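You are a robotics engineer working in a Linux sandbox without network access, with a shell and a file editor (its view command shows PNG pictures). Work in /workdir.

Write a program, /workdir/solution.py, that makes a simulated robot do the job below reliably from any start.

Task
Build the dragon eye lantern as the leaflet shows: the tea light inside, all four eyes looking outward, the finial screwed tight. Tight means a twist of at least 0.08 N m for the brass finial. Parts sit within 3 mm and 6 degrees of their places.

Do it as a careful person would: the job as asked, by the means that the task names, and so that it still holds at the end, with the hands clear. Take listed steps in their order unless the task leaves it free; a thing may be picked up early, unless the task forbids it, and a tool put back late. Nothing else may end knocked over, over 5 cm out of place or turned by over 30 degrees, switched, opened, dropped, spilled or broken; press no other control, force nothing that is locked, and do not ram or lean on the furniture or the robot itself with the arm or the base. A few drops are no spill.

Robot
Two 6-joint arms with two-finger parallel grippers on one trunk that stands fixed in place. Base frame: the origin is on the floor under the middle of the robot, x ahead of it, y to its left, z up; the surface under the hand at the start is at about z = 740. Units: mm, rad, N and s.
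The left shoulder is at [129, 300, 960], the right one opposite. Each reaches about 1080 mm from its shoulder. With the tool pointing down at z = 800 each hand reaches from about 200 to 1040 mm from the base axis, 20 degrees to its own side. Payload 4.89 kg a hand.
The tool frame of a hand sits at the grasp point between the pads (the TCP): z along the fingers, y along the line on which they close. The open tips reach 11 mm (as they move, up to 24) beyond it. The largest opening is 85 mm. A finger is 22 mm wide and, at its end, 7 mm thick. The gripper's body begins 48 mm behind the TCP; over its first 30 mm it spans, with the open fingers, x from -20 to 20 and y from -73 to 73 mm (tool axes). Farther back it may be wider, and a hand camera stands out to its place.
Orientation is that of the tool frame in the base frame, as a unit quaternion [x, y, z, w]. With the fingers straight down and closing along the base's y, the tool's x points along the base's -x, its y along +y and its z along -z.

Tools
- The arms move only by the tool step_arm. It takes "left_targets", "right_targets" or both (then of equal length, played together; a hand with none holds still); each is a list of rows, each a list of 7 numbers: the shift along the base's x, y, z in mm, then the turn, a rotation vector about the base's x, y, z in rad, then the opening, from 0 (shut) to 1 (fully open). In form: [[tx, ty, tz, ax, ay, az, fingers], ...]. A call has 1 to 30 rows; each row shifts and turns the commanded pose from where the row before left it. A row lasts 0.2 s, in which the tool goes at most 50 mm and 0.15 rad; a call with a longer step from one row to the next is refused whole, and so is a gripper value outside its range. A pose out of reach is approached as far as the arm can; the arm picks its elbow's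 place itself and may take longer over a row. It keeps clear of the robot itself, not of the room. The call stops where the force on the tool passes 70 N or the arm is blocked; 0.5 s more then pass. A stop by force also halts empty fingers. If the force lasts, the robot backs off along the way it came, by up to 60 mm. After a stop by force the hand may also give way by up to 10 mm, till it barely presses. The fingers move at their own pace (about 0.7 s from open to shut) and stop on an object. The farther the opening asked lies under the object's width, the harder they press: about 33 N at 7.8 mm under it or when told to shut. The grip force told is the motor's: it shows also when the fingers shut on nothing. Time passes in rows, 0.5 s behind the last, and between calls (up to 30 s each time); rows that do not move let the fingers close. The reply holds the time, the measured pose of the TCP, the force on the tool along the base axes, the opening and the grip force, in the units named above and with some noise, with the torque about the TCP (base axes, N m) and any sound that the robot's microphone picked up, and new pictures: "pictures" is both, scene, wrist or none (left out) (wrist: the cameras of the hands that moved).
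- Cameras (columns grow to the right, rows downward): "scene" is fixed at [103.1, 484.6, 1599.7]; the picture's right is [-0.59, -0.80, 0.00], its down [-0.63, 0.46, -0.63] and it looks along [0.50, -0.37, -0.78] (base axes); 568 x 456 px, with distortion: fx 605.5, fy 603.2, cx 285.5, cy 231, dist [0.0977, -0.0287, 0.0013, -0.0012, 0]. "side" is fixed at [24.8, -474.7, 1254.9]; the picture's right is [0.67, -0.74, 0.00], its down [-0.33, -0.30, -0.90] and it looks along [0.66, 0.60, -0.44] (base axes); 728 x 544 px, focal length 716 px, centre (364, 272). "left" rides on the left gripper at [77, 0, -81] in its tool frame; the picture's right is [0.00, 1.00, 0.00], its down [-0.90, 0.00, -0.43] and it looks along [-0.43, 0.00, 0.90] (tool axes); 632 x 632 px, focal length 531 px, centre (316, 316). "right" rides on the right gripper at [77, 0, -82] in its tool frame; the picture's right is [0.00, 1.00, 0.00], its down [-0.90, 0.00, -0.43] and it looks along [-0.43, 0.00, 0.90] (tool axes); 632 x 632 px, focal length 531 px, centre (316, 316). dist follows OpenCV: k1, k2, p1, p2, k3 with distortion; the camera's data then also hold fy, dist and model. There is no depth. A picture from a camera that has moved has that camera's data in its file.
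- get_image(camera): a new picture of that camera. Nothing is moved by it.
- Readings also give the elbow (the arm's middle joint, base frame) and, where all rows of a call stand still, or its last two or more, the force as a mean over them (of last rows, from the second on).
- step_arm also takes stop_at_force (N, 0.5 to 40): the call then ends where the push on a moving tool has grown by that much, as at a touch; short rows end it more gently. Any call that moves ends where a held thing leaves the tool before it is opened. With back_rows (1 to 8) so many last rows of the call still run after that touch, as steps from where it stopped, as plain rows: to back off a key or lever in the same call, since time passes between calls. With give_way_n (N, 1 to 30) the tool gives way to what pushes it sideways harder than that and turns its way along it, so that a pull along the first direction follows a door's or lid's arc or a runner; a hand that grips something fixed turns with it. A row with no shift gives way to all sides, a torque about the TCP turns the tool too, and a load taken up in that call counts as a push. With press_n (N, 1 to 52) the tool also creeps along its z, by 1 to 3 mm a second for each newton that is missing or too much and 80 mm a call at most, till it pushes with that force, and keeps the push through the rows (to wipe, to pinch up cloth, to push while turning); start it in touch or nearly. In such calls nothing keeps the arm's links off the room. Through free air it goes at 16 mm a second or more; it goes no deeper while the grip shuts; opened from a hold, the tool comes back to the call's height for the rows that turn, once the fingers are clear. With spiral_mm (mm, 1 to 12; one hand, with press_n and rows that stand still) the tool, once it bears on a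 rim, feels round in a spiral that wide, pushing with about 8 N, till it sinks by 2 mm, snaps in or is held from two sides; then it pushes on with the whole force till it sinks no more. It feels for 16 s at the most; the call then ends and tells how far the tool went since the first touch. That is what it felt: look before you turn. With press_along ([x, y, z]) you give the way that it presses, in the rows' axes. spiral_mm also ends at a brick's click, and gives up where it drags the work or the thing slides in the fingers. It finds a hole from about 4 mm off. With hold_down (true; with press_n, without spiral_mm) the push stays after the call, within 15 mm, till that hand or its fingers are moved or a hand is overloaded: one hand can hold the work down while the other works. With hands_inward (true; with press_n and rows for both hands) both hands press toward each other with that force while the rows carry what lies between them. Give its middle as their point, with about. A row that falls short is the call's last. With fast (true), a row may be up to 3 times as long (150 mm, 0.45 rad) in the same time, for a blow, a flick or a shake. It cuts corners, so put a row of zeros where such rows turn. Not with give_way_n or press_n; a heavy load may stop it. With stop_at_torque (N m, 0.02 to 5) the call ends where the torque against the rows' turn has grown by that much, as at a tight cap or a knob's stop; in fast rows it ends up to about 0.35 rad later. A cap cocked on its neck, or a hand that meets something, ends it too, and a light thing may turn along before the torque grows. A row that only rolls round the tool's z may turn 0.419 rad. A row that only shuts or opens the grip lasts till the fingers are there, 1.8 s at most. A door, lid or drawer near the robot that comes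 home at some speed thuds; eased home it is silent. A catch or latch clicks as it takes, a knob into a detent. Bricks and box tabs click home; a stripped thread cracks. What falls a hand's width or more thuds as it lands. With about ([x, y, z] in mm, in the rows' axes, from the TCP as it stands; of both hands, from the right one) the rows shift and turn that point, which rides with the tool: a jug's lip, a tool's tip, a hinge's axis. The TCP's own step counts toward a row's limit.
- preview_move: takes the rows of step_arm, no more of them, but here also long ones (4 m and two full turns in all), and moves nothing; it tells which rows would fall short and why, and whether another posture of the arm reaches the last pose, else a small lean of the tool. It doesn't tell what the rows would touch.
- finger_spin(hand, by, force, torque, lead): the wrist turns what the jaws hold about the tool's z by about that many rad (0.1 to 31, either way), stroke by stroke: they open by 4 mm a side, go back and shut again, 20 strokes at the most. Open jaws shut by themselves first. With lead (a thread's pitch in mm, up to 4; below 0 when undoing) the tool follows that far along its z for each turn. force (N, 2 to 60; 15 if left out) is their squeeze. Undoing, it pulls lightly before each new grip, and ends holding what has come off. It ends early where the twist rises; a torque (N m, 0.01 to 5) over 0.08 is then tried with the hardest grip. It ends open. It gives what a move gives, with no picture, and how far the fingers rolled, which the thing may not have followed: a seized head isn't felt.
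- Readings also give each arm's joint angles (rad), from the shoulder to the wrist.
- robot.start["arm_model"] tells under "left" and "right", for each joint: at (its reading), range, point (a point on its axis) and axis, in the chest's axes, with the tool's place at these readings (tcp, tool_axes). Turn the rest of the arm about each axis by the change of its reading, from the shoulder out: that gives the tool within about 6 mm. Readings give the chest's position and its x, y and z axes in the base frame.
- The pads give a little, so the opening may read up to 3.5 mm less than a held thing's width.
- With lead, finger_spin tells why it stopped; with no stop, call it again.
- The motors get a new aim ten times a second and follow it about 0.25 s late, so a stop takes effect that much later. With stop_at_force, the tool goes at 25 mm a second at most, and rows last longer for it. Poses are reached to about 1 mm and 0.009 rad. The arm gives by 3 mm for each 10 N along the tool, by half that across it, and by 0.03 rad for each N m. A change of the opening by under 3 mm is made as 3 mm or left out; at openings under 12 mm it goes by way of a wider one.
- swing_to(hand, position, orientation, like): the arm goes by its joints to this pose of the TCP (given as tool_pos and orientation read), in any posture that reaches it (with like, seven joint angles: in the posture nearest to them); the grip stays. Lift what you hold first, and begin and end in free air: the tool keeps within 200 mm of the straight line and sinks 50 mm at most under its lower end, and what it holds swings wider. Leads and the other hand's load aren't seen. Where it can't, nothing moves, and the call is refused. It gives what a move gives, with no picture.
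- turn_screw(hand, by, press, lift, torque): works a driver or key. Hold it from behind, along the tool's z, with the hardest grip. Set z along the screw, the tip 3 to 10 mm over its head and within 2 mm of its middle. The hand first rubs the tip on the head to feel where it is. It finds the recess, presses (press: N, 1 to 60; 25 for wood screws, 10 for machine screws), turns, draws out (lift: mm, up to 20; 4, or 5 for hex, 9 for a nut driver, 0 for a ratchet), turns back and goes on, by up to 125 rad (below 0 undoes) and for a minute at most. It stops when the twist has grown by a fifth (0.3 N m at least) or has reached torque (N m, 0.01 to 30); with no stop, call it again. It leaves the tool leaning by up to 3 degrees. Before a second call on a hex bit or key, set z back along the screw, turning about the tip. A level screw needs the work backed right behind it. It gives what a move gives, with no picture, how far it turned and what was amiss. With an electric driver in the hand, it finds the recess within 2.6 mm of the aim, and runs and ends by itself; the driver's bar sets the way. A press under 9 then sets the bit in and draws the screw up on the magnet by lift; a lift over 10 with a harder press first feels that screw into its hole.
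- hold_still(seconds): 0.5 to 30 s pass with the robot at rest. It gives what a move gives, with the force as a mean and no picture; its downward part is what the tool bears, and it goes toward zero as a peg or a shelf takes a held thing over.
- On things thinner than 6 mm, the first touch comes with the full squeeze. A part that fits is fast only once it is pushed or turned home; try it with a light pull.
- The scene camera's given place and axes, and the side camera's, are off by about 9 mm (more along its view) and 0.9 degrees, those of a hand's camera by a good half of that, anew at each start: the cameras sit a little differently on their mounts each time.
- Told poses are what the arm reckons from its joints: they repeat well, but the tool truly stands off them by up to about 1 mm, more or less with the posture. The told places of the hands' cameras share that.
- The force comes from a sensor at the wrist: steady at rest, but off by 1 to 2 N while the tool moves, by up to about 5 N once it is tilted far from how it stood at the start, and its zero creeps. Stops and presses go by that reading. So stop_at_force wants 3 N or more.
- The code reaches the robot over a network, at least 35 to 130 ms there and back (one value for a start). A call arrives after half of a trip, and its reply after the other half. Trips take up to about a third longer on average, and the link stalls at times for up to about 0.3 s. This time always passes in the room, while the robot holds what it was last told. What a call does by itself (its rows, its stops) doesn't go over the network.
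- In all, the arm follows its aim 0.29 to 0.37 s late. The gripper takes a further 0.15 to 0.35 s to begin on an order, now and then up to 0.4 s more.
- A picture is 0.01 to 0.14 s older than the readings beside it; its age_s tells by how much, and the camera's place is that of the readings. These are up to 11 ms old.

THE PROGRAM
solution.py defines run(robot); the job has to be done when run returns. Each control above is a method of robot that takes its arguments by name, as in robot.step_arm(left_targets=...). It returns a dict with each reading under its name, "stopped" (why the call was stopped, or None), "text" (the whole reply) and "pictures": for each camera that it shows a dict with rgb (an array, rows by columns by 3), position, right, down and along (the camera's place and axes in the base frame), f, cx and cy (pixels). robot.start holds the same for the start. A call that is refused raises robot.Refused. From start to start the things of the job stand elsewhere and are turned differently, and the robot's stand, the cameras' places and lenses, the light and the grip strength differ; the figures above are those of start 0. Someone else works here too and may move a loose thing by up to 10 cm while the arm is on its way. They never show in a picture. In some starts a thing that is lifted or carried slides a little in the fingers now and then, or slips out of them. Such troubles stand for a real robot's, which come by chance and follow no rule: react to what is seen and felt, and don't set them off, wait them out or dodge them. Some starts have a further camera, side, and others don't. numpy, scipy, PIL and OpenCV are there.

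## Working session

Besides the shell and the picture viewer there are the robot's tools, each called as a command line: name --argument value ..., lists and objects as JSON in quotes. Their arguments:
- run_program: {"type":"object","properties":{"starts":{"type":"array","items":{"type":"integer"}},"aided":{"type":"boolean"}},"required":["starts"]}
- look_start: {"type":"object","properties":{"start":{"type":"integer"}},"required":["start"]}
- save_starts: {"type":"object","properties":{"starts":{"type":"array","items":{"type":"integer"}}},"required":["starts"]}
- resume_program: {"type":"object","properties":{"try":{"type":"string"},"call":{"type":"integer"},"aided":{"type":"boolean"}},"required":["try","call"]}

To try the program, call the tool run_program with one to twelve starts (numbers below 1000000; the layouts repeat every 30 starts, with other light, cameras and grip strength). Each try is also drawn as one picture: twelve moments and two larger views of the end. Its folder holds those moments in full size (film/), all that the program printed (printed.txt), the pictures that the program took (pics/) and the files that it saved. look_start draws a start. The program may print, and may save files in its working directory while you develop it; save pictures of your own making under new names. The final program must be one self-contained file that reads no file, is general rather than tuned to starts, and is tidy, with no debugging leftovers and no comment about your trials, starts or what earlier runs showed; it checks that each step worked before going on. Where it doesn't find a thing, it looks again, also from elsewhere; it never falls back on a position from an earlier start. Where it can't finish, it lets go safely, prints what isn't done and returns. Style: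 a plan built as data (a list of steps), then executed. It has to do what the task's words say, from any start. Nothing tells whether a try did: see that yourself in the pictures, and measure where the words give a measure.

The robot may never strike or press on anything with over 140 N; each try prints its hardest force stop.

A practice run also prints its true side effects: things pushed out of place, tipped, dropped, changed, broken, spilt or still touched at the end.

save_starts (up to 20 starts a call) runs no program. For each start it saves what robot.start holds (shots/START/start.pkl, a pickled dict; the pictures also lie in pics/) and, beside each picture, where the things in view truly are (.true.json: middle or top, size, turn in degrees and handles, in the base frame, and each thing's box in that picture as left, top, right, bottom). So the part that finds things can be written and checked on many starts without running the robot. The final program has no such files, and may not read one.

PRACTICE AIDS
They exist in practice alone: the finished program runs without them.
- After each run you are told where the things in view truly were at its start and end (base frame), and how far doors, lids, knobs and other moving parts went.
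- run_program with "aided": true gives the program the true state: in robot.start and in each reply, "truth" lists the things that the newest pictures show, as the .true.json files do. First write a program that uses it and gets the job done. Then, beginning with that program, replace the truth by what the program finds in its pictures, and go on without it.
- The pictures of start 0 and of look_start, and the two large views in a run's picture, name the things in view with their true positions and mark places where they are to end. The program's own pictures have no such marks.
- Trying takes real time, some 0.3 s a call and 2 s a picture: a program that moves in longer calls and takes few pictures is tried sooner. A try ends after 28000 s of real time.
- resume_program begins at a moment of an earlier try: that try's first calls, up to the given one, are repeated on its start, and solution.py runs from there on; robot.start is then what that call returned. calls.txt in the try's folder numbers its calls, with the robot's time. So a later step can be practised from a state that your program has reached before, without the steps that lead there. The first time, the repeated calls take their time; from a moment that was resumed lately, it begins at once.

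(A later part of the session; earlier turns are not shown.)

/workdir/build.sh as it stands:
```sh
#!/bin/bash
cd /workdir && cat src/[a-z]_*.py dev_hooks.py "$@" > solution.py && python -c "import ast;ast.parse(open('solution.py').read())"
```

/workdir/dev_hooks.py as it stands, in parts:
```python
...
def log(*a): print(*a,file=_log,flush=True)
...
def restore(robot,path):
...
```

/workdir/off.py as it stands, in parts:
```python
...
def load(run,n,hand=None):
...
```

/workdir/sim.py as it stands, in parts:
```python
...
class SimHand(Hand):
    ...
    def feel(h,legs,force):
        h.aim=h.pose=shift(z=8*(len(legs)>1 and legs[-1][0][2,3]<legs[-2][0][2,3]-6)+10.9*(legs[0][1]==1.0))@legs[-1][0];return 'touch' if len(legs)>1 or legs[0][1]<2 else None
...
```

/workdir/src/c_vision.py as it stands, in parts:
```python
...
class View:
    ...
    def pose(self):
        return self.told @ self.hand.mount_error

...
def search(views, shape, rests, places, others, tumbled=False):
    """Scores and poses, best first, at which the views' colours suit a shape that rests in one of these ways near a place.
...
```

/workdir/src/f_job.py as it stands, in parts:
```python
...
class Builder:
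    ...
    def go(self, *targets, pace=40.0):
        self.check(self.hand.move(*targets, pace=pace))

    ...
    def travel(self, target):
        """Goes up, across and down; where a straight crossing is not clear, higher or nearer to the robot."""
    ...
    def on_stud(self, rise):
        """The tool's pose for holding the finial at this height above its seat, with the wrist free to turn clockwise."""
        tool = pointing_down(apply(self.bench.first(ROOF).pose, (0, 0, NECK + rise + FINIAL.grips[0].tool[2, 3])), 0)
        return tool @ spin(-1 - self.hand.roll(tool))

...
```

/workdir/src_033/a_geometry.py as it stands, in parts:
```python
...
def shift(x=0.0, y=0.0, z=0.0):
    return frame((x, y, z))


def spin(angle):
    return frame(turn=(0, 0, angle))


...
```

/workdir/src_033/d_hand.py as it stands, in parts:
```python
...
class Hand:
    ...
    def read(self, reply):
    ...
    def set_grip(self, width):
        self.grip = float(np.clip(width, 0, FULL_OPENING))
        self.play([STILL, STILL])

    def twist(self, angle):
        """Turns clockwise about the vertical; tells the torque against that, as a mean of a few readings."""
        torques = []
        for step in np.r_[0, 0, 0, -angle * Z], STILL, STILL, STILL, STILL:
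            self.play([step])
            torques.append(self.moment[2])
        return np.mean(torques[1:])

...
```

resume_program --try "035_start56" --call 461

```text
start 56: the program ran to its end; ended at 1109 s after 240 calls; force stops 0; side effects: none; picture: runs/036_start56/film.png
truly, at the start (base frame, mm): lantern base middle [608.0, 154.0, 754.0], turned 112.0 degrees; electric tea light middle [434.0, -34.0, 761.0], turned -111.0 degrees; grooved post middle [556.0, -95.0, 802.0], turned -53.0 degrees; eye pane middle [535.0, 314.0, 793.0], turned -75.0 degrees; grooved post middle [594.0, -66.0, 802.0], turned -53.0 degrees; eye pane middle [584.0, 326.0, 793.0], turned -75.0 degrees; grooved post middle [633.0, -37.0, 802.0], turned -53.0 degrees; eye pane middle [632.0, 339.0, 793.0], turned -75.0 degrees; grooved post middle [671.0, -8.0, 802.0], turned -53.0 degrees; eye pane middle [681.0, 352.0, 793.0], turned -75.0 degrees; lantern roof middle [447.0, -235.0, 772.0], turned 77.0 degrees; brass finial middle [523.0, 454.0, 755.0], turned -40.0 degrees; post holder middle [614.0, -52.0, 753.0], turned -53.0 degrees; pane holder middle [613.0, 334.0, 753.0], turned -75.0 degrees; spacer pillar middle [530.0, -365.0, 776.0], turned -90.0 degrees
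truly, at the end (base frame, mm): lantern base middle [608.0, 154.0, 754.0], turned 112.0 degrees; electric tea light middle [608.0, 153.0, 773.0], turned -94.0 degrees; grooved post middle [631.0, 208.0, 802.0], turned -68.0 degrees; eye pane middle [625.0, 111.0, 809.0], turned 22.0 degrees; grooved post middle [553.0, 177.0, 802.0], turned -68.0 degrees; eye pane middle [565.0, 137.0, 809.0], turned -68.0 degrees; grooved post middle [662.0, 130.0, 802.0], turned -68.0 degrees; eye pane middle [591.0, 196.0, 809.0], turned -158.0 degrees; grooved post middle [585.0, 99.0, 802.0], turned 22.0 degrees; eye pane middle [650.0, 171.0, 809.0], turned 112.0 degrees; lantern roof middle [608.0, 154.0, 877.0], turned 113.0 degrees; brass finial middle [608.0, 154.0, 914.0], turned -31.0 degrees; pane holder middle [613.0, 334.0, 753.0], turned -75.0 degrees; post holder middle [614.0, -52.0, 753.0], turned -53.0 degrees; leaflet middle [875.0, 210.0, 873.0], turned -92.0 degrees; thick washer middle [478.0, -494.0, 759.0], turned -90.0 degrees
rise 0.19767506923415112
undo 0.08 0.06 0.08 0.11 0.10 0.12 0.11 0.11 0.10 0.11 0.10 0.09 0.10 0.07 0.08 0.06 0.07 0.05 0.05 0.03 0.03 0.02 0.02 0.01 0.01 0.01 0.01 0.01 0.00 0.00 -0.01 -0.01 0.00 -0.01 0.01 0.01 -0.00 0.01 0.01 0.01 0.00 0.01 0.01 0.01 0.01
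rise 0.4069486458542997
```

```bash
cd /workdir && python - <<'EOF'
import pickle,glob,re
for R in sorted(glob.glob('runs/035_*')):
    fs=sorted(glob.glob(R+'/v_*'))[-3:];o=[]
    for f in fs:
        T={t['name']:t for t in pickle.load(open(f,'rb'))['truth']}
        o.append([T[k]['yaw'] if k in T else None for k in('brass finial','lantern roof','lantern base')])
    tw=re.findall(r' tw ([-\d.]+)@([-\d.]+)',open(R+'/log.txt').read())
    fl=[l for l in open(R+'/log.txt') if 'feel 15N' in l][0]
    print(R[-7:],o[1:],'finial',(o[2][0]-o[1][0]+180)%360-180,'hand',round(float(tw[-2][1])-float(tw[0][1])),re.search(r'F=\[.*?\]',fl)[0],re.search(r'gf=\S+',fl)[0])
print(T['brass finial'])
EOF
cat x_spin.py | head -30; ls runs | head -40 | tr '\n' ' '
```

```text
start54 [[171.0, 71.0, 71.0], [168.0, 71.0, 71.0]] finial -3.0 hand -6 F=[-1.5  1.3  7.7] gf=44.8
start55 [[145.0, 4.0, -176.0], [145.0, 4.0, -176.0]] finial 0.0 hand -11 F=[0.3 0.8 8. ] gf=26.8
start56 [[-80.0, 113.0, 112.0], [-90.0, 111.0, 112.0]] finial -10.0 hand -32 F=[-0.7 -0.2  6.7] gf=25.9
start57 [[-15.0, -142.0, -53.0], [-23.0, -143.0, -53.0]] finial -8.0 hand -18 F=[-0.8  0.9  8. ] gf=37.8
start58 [[163.0, 166.0, -15.0], [157.0, 164.0, -15.0]] finial -6.0 hand -16 F=[-0.8 -0.2  9. ] gf=31.2
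start59 [[-148.0, -102.0, 77.0], [-152.0, -103.0, 76.0]] finial -4.0 hand -12 F=[-1.4 -0.6  5.9] gf=41.1
start60 [[28.0, 91.0, -180.0], [12.0, 90.0, -180.0]] finial -16.0 hand -29 F=[ 0.1 -0.3  7.2] gf=21.9
start61 [[16.0, -115.0, -27.0], [4.0, -117.0, -27.0]] finial -12.0 hand -26 F=[ 2.2 -0.2  8.1] gf=30.8
start62 [[51.0, 14.0, 104.0], [51.0, 14.0, 104.0]] finial 0.0 hand -11 F=[-0.8  0.6  7.7] gf=36.8
start63 [[56.0, -113.0, 67.0], [54.0, -113.0, 67.0]] finial -2.0 hand -13 F=[-1.   0.5  7.6] gf=30.7
start64 [[145.0, -8.0, 172.0], [145.0, -8.0, 172.0]] finial 0.0 hand -6 F=[-1.2  1.1  8.1] gf=32.6
start65 [[47.0, 98.0, -173.0], [38.0, 96.0, -173.0]] finial -9.0 hand -26 F=[-1.5  1.4  7.7] gf=37.5
{'name': 'brass finial', 'centre': [533.0, 196.0, 914.0], 'size': [27.0, 27.0, 31.0], 'yaw': 38.0, 'tilt': 0, 'foot_top_z': [898.0, 929.0]}
def tr(robot,tag=''):
    T=robot.get_image(camera='left')['truth']
    log('   truth',tag,[(t['name'][-6:],t['centre'],t['yaw'],t['tilt'],t['foot_top_z'][0]) for t in T if t['name'] in('brass finial','lantern roof','lantern base')])
def mz(h):
    m=[]
    for _ in range(6): h.play([STILL]);m.append(h.moment[2])
    return f'Mz {np.mean(m):.3f} +- {np.std(m):.3f} F {h.force} yaw {np.degrees(yaw_of(h.pose@DOWN)):.1f} z {h.pose[2,3]}'
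def run(robot):
    b=restore(robot,'/workdir/runs/017_start2/s_0247.pkl');h=b.hand
    tr(robot)
    for k in range(3):
        r=h.read(robot.finger_spin(hand='left',by=30,force=15,lead=1.0));st(h,'spin');log(r['left_joint angles'],r['stopped']);tr(robot)
        if r['stopped']: break
    h.aim=h.pose.copy();h.grip=40
    h.move(pointing_down([643,141,897.6+26],0.8));log('free',mz(h));tr(robot)
    h.set_grip(18);log('grip',mz(h))
    for k in range(14):
        h.play([np.r_[0,0,0,0,0,-0.01]]*2);log(k,mz(h))
        if k%3==2: tr(robot)
    h.set_grip(40);tr(robot)
003_start0 004_start0 005_start0 006_start0 007_start0 008_start1 008_start10 008_start11 008_start12 008_start2 008_start3 008_start4 008_start5 008_start6 008_start7 008_start8 008_start9 009_start1 010_start12 010_start13 010_start17 010_start2 010_start20 010_start23 010_start26 010_start29 010_start3 010_start5 010_start8 011_start1 012_start0 012_start1 012_start13 013_start1 013_start31 014_start1 015_start1 015_start2 015_start3 016_start2 
```

```bash
cd /workdir && cat > x_undo.py <<'EOF'

def run(robot):
    b=restore(robot,sorted(__import__('glob').glob('/workdir/runs/'+UNDO+'/s_*'))[-1]);h=b.hand
    h.aim=h.pose.copy();h.grip=39
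    b.travel(b.on_stud(26)@spin(2))
    def yaw():
        T={t['name']:t['yaw'] for t in robot.get_image(camera='left')['truth']}
        return f"{T['brass finial']-T['lantern roof']:.0f}/{T['lantern roof']:.0f}"
    b.go(b.on_stud(0)@spin(2),pace=3);h.set_grip(0);h.feel([(shift(z=-3)@h.aim,1)],15)
    z=h.twist(0)
    for sign,n in ((-1,16),(1,22),(-1,22)):
        log('\n',sign,' '.join(f'{h.twist(sign*0.044)-z:.2f}@{yaw()}' for _ in range(n)))
    h.set_grip(39)
UNDO='035_start56'
EOF
./build.sh x_undo.py
```

```text
(no output)
```

resume_program --try "035_start56" --call 461 --aided true

```text
start 56: the program ran to its end; ended at 1179 s after 371 calls; force stops 0; side effects: none; picture: runs/037_start56/film.png
truly, at the start (base frame, mm): lantern base middle [608.0, 154.0, 754.0], turned 112.0 degrees; electric tea light middle [434.0, -34.0, 761.0], turned -111.0 degrees; grooved post middle [556.0, -95.0, 802.0], turned -53.0 degrees; eye pane middle [535.0, 314.0, 793.0], turned -75.0 degrees; grooved post middle [594.0, -66.0, 802.0], turned -53.0 degrees; eye pane middle [584.0, 326.0, 793.0], turned -75.0 degrees; grooved post middle [633.0, -37.0, 802.0], turned -53.0 degrees; eye pane middle [632.0, 339.0, 793.0], turned -75.0 degrees; grooved post middle [671.0, -8.0, 802.0], turned -53.0 degrees; eye pane middle [681.0, 352.0, 793.0], turned -75.0 degrees; lantern roof middle [447.0, -235.0, 772.0], turned 77.0 degrees; brass finial middle [523.0, 454.0, 755.0], turned -40.0 degrees; post holder middle [614.0, -52.0, 753.0], turned -53.0 degrees; pane holder middle [613.0, 334.0, 753.0], turned -75.0 degrees; spacer pillar middle [530.0, -365.0, 776.0], turned -90.0 degrees
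truly, at the end (base frame, mm): lantern base middle [608.0, 154.0, 754.0], turned 112.0 degrees; eye pane middle [625.0, 111.0, 809.0], turned 22.0 degrees; grooved post middle [553.0, 177.0, 802.0], turned -68.0 degrees; eye pane middle [565.0, 137.0, 809.0], turned -68.0 degrees; grooved post middle [662.0, 130.0, 802.0], turned -68.0 degrees; grooved post middle [584.0, 99.0, 802.0], turned 22.0 degrees; lantern roof middle [608.0, 153.0, 877.0], turned 113.0 degrees; brass finial middle [608.0, 153.0, 914.0], turned -45.0 degrees; pane holder middle [613.0, 334.0, 753.0], turned -75.0 degrees; post holder middle [614.0, -52.0, 753.0], turned -53.0 degrees; leaflet middle [875.0, 210.0, 873.0], turned -92.0 degrees; thick washer middle [478.0, -494.0, 759.0], turned -90.0 degrees; thick washer middle [478.0, -448.0, 759.0], turned -90.0 degrees; nylon bush middle [478.0, -402.0, 761.0], turned -90.0 degrees; centring pin middle [530.0, -485.0, 768.0], turned -90.0 degrees; spacer pillar middle [530.0, -425.0, 776.0], turned -90.0 degrees
```

```bash
cd /workdir && grep -E "^ -?1 " runs/037*/log.txt
```

```text
 -1 -0.09@-200/112 -0.08@-198/112 -0.11@-195/112 -0.12@-194/113 -0.09@-191/113 -0.08@-188/113 -0.08@-186/113 -0.07@-183/113 -0.06@-181/113 -0.04@-178/113 -0.04@-175/113 -0.02@-173/113 -0.03@-170/113 -0.01@-167/113 -0.01@-165/113 -0.01@-162/113
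 1 0.02@-164/113 0.01@-166/113 0.02@-169/113 0.02@-171/113 0.02@-173/113 0.02@-176/113 0.05@-177/112 0.04@-180/112 0.06@-182/112 0.07@-184/112 0.07@-186/112 0.09@-188/111 0.08@-190/111 0.09@-192/111 0.09@-195/111 0.10@-196/110 0.11@-198/110 0.12@-200/110 0.17@-201/109 0.24@-201/109 0.25@-202/109 0.25@-202/109
 -1 -0.04@-202/111 -0.05@-201/111 -0.03@-201/111 -0.07@-201/112 -0.08@-200/113 -0.11@-198/113 -0.12@-196/113 -0.11@-194/114 -0.11@-192/114 -0.11@-190/114 -0.09@-187/114 -0.07@-183/113 -0.07@-181/113 -0.04@-178/113 -0.04@-176/113 -0.01@-173/113 -0.01@-171/113 -0.01@-168/113 -0.01@-166/113 -0.01@-163/113 -0.00@-161/113 -0.00@-158/113
```

```bash
cd /workdir && awk 'length>120{print FILENAME":"FNR": "$0}' src/*.py; python -m pyflakes --version 2>&1 | head -1; which ruff black flake8
```

```text
src/a_geometry.py:156:         ends = np.concatenate([loop(points[face]) for _, points in self.solids for face in ConvexHull(points).simplices])
src/a_geometry.py:210:                  [(r0, z0 + pose[2, 3], r1, z1 + pose[2, 3]) for shape, pose in placed for r0, z0, r1, z1 in shape.cones])
src/a_geometry.py:222:     return min(other.distance(apply(between, shape.wire), most), shape.distance(apply(inverse(between), other.wire), most))
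src/b_parts.py:50:     return Shape(painted(BROWN, *four_ways(np.concatenate(bar)), grid((-4, 4), (-4, 4), (0, POST_LENGTH))), four_ways(edges))
src/b_parts.py:59:     levels = [square(35.85, 0, 1.0), square(37.3, 3, 1.96), square(37.3, PANE_HEIGHT - 3, 1.96), square(35.85, PANE_HEIGHT, 1.0)]
src/b_parts.py:62:     return Shape(painted(GREEN, np.concatenate(levels)) + painted(GOLD, np.r_[eye_ring(28, 17.5, 2), eye_ring(26, 15, 6.5)]), edges)
src/b_parts.py:70:     return Shape(solids, [loop(eave), np.stack([eave, crown], 1), rim(11.9, NECK)], [(11.9, 35.5, 11.9, NECK), (3, 54, 3, 64)])
src/b_parts.py:74:     solids = painted(GOLD, np.r_[circle(13.4, 4.8), circle(13.4, 12.5), circle(2.85, 24)], np.r_[circle(8.7, 0), circle(8.7, 4.8)],
src/b_parts.py:82:     tops = [square(a, BOARD + SLOT_DEPTH, b) + [x, y, 0] for x, y, a, b in blocks] + [square(half_width, 10.5, half_length)]
src/b_parts.py:90:     drawings = [(DARK, (107, 199), (17, 109)), (DARK, (18, 84), (76, 98)), (GREEN, (22, 80), (45, 72)), (BROWN, (20, 84), (26, 42)),
src/b_parts.py:108:               np.r_[grid((-20, 20), (inner + 1, inner + 34), (tip - 41,)), grid((-20, 20), (10, 65 + opening / 7.5), (-68, -95))]]
src/b_parts.py:126:     return [Grip(shift(z=height) @ spin(yaw) @ DOWN @ pitch(lean) @ shift(z=depth * (1 - 0.6 * abs(np.sin(lean))) - tip_reach(width)),
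src/b_parts.py:154:             pose = shift(*-apply(pose, self.shape.middle)[:2], TABLE - apply(pose, self.shape.points)[:, 2].min()) @ pose
src/b_parts.py:155:             if not any(np.allclose((pose @ like)[:3, :3], known[:3, :3], atol=1e-3) for like in self.likes for known in poses):
src/b_parts.py:172:             + grips(PANE_HEIGHT / 2, 14, 74.6, (QUARTER,), (QUARTER, -QUARTER), fits=False), (QUARTER, -QUARTER), PROPPED)
src/b_parts.py:175: FINIAL = Kind("finial", finial_shape(), ROUND, grips(9, 7, 27, (0,)) + grips(9, 7, 27, ANY_LEAN, fits=False), (0, QUARTER, 2.17))
src/b_parts.py:185:     """One thing on the table; a part in a holder or in the base has that as its host, and a seat in the host's frame."""
src/b_parts.py:201:         """Whether a post hangs askew in its socket, or a pane or the roof is stuck above its seat or stands beside it."""
src/c_vision.py:92:         """How each pixel speaks for (1) or against (-1) a swatch of each colour; the shape's colours must end where it ends."""
src/c_vision.py:112:         """For points on a shape's edges, whether the picture has the shape's colours on just those sides where the shape is."""
src/c_vision.py:121:         """How far along its x the foot of a pane that is seen edge-on lies from this pose, going by where the green ends."""
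src/c_vision.py:126:         column, row = self.project(apply(pose, corner + offsets[:, None] * X)).round().astype(int).clip(0, self.size - 1).T
src/c_vision.py:132:         x, y = self.project(points[self.shows(points, [(Shape(PANE.shape.solids[:1]), pose, 0.3)])]).round().astype(int).T
src/c_vision.py:166:     """Scores and poses, best first, at which the views' colours suit a shape that rests in one of these ways near a place.
src/c_vision.py:188:         found = [best([settle(turned_at(pose, shape.middle, frame(turn=size * turn)), size * near, 240) for turn in turns], 1)[0]
src/c_vision.py:197:     In telling, each bit of edge counts by how much it pins the pose down; in flanks, only if the colours beside it are right.
src/d_hand.py:43:         self.pose = frame(reply[self.side + "_tool_pos"], Rotation.from_quat(reply[self.side + "_orientation"]).as_rotvec())
src/d_hand.py:51:         """The tool's pose with the last joint at zero, the middles of the wrist's joints, and the arm plane's normal."""
src/d_hand.py:68:         return (self.FOLD < np.linalg.norm(arm) < self.SPAN and np.cross(arm, across)[2] > 120 and joints[:, 0].min() > 170
src/d_hand.py:76:             poses = [self.wrist((1 - s) * start[:3, 3] + s * end[:3, 3], unit((1 - s) * start[:3, 2] + s * end[:3, 2]))[0]
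src/d_hand.py:110:         """Comes down the last few millimetres to a pose, steering a point that rides with the tool by where it truly is."""
src/e_bench.py:14:     """The things on the table, the wall at its left, and the cells of its top that are bare (-1) or under something unknown (1)."""
src/e_bench.py:35:         return [thing for thing in self.things if thing not in apart and not thing.lost and not (thing.host and thing.host.lost)]
src/e_bench.py:99:         """Searches the views for a lost part in one of the berths, each a host and a seat; one that is astray counts as loose."""
src/e_bench.py:119:         """Sets of poses at which a lost thing may be: upright, straight below its last pose, on its side, or on something else."""
src/e_bench.py:125:             yield [self.landed(thing, shift(*aside) @ thing.pose) for aside in grid((0, -8, 8), (0, -8, 8), (0,))], LOOSE
src/e_bench.py:155:             bare = cv2.morphologyEx(view.colours[BARE].astype(np.uint8), cv2.MORPH_CLOSE, np.ones((9, 9), np.uint8))[y, x]
src/e_bench.py:174:         taken = np.concatenate([CELLS[self.clutter != -1]] + [apply(t.pose, t.shape.wire[::4]) for t in self.others(part)])
src/e_bench.py:177:                 taken = np.r_[taken, CELLS[np.linalg.norm((CELLS - thing.middle)[:, :2], axis=1) < thing.shape.radius + 60]]
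src/e_bench.py:179:         cells = CELLS[(x > 370 + part.shape.radius) & (np.hypot(x - 130, y - 300) < 680) & (y > -180) & (y < self.wall - 130)]
src/e_bench.py:183:             spots.append(cells[np.argmax(np.minimum(room, 90) - np.linalg.norm(cells - (550, 250, TABLE), axis=1) / 20)] * (1, 1, 0))
src/e_bench.py:190:         room = min(25, joints[:, 2].min() - TABLE - 65, self.wall - max(joints[:, 1].max() + 65, apply(tool, shape.points)[:, 1].max()))
src/e_bench.py:192:             room = min(gap(shape, tool, thing.shape, thing.pose, room), thing.shape.distance(apply(inverse(thing.pose), joints), 90) - 65)
src/e_bench.py:201:         if tool[2, 2] > -0.5 or abs(tool[2, 1]) > 0.75 or not (hand.reaches(tool) and hand.reaches(shift(z=130) @ tool)):
src/f_job.py:22:         """Heights above the seat, each with its pace: slowly into the mouth and onto the seat, unless let go above it."""
src/f_job.py:37: RETURNS = [Step(POST, POST_SLOTS, mouth=SLOT_DEPTH, force=5, play=5), Step(PANE, PANE_SLOTS, mouth=SLOT_DEPTH, force=5, play=6)]
src/f_job.py:44: STATIONS = [pointing_down((x, y, 1080), 0) for x, y in ((450, 400), (680, 400), (680, 130), (640, -110), (450, -130), (450, 130))]
src/f_job.py:45: VANTAGES = [(0, 0), (1.2, 0.44), (-1.2, 0.44), (1.2, 0), (-1.2, 0), (0, 0.44), (-0.6, -0.2), (0.6, -0.2), (0, -0.4), (-1.0, -0.4)]
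src/f_job.py:71:         return self.load is not None and max(self.width - 3.5, 2) < self.hand.opening < self.width + 3 and self.hand.pinch > 2
src/f_job.py:104:             if all(self.room(pose) > enough for a, b in zip(route, route[1:]) for pose in self.hand.path(a, b, 30)[1:-1]):
src/f_job.py:128:         return self.look_from([self.hand.aimed_at(point, yaw, distance + 60 * lean, lean) for yaw, lean in VANTAGES], count)
src/f_job.py:143:         self.base.pose = fit_edges(close, self.base.shape, self.base.pose, (8, 8, 0.4, 0, 0, 0.08), reaches=FAR, calibrate=True).pose
src/f_job.py:163:                 berths = [(host, seat) for host, step in self.berths(thing.kind) for seat in self.bench.vacant(host, step.seats)]
src/f_job.py:164:                 if self.bench.spot_seated(thing, views, berths, bar - 0.15) or self.bench.spot(thing, views, places, bar, tumbled):
src/f_job.py:175:             if score > 0.3 and point[0] > CELLS[:, 0].min() and all(np.linalg.norm(point - other) > 60 for other in tried):
src/f_job.py:207:             fit = best_fit([view], part.shape, starts, (0.8, 0.5, 4, 0.008, 0.012, max(*rolls, 0.006)), others, pads, enough=0.85)
src/f_job.py:253:         holders = [(thing, step) for thing in self.bench.things for step in RETURNS if thing.kind.carries is step.part is kind]
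src/f_job.py:305:             return shift(*aside * np.clip(height / step.mouth, 0.5, 1) + height * Z) @ host.pose @ seat @ like @ inverse(self.held)
src/f_job.py:357:         """Moves a part to a pose from which it can be fitted, or else to a more upright one; tells whether there is a way."""
src/f_job.py:358:         poses = [shift(*spot) @ rest for rest in part.kind.rests(part.kind.tilts) for spot in self.bench.free_spots(part)]
src/f_job.py:369:         """The tool's pose for holding the finial at this height above its seat, with the wrist free to turn clockwise."""
src/f_job.py:451:             self.set_down([shift(*spot) @ rest for spot in self.bench.free_spots(self.load) for rest in self.load.kind.rests(UPRIGHT)])
src/f_job.py:454:         """After trouble: a part that slipped is lost, and the hand goes up. The roof would hide what is to be sought."""
python3.13: No module named pyflakeswhich: no ruff in (/usr/local/sbin:/usr/local/bin:/usr/sbin:/usr/bin:/sbin:/bin)
which: no black in (/usr/local/sbin:/usr/local/bin:/usr/sbin:/usr/bin:/sbin:/bin)
which: no flake8 in (/usr/local/sbin:/usr/local/bin:/usr/sbin:/usr/bin:/sbin:/bin)
```

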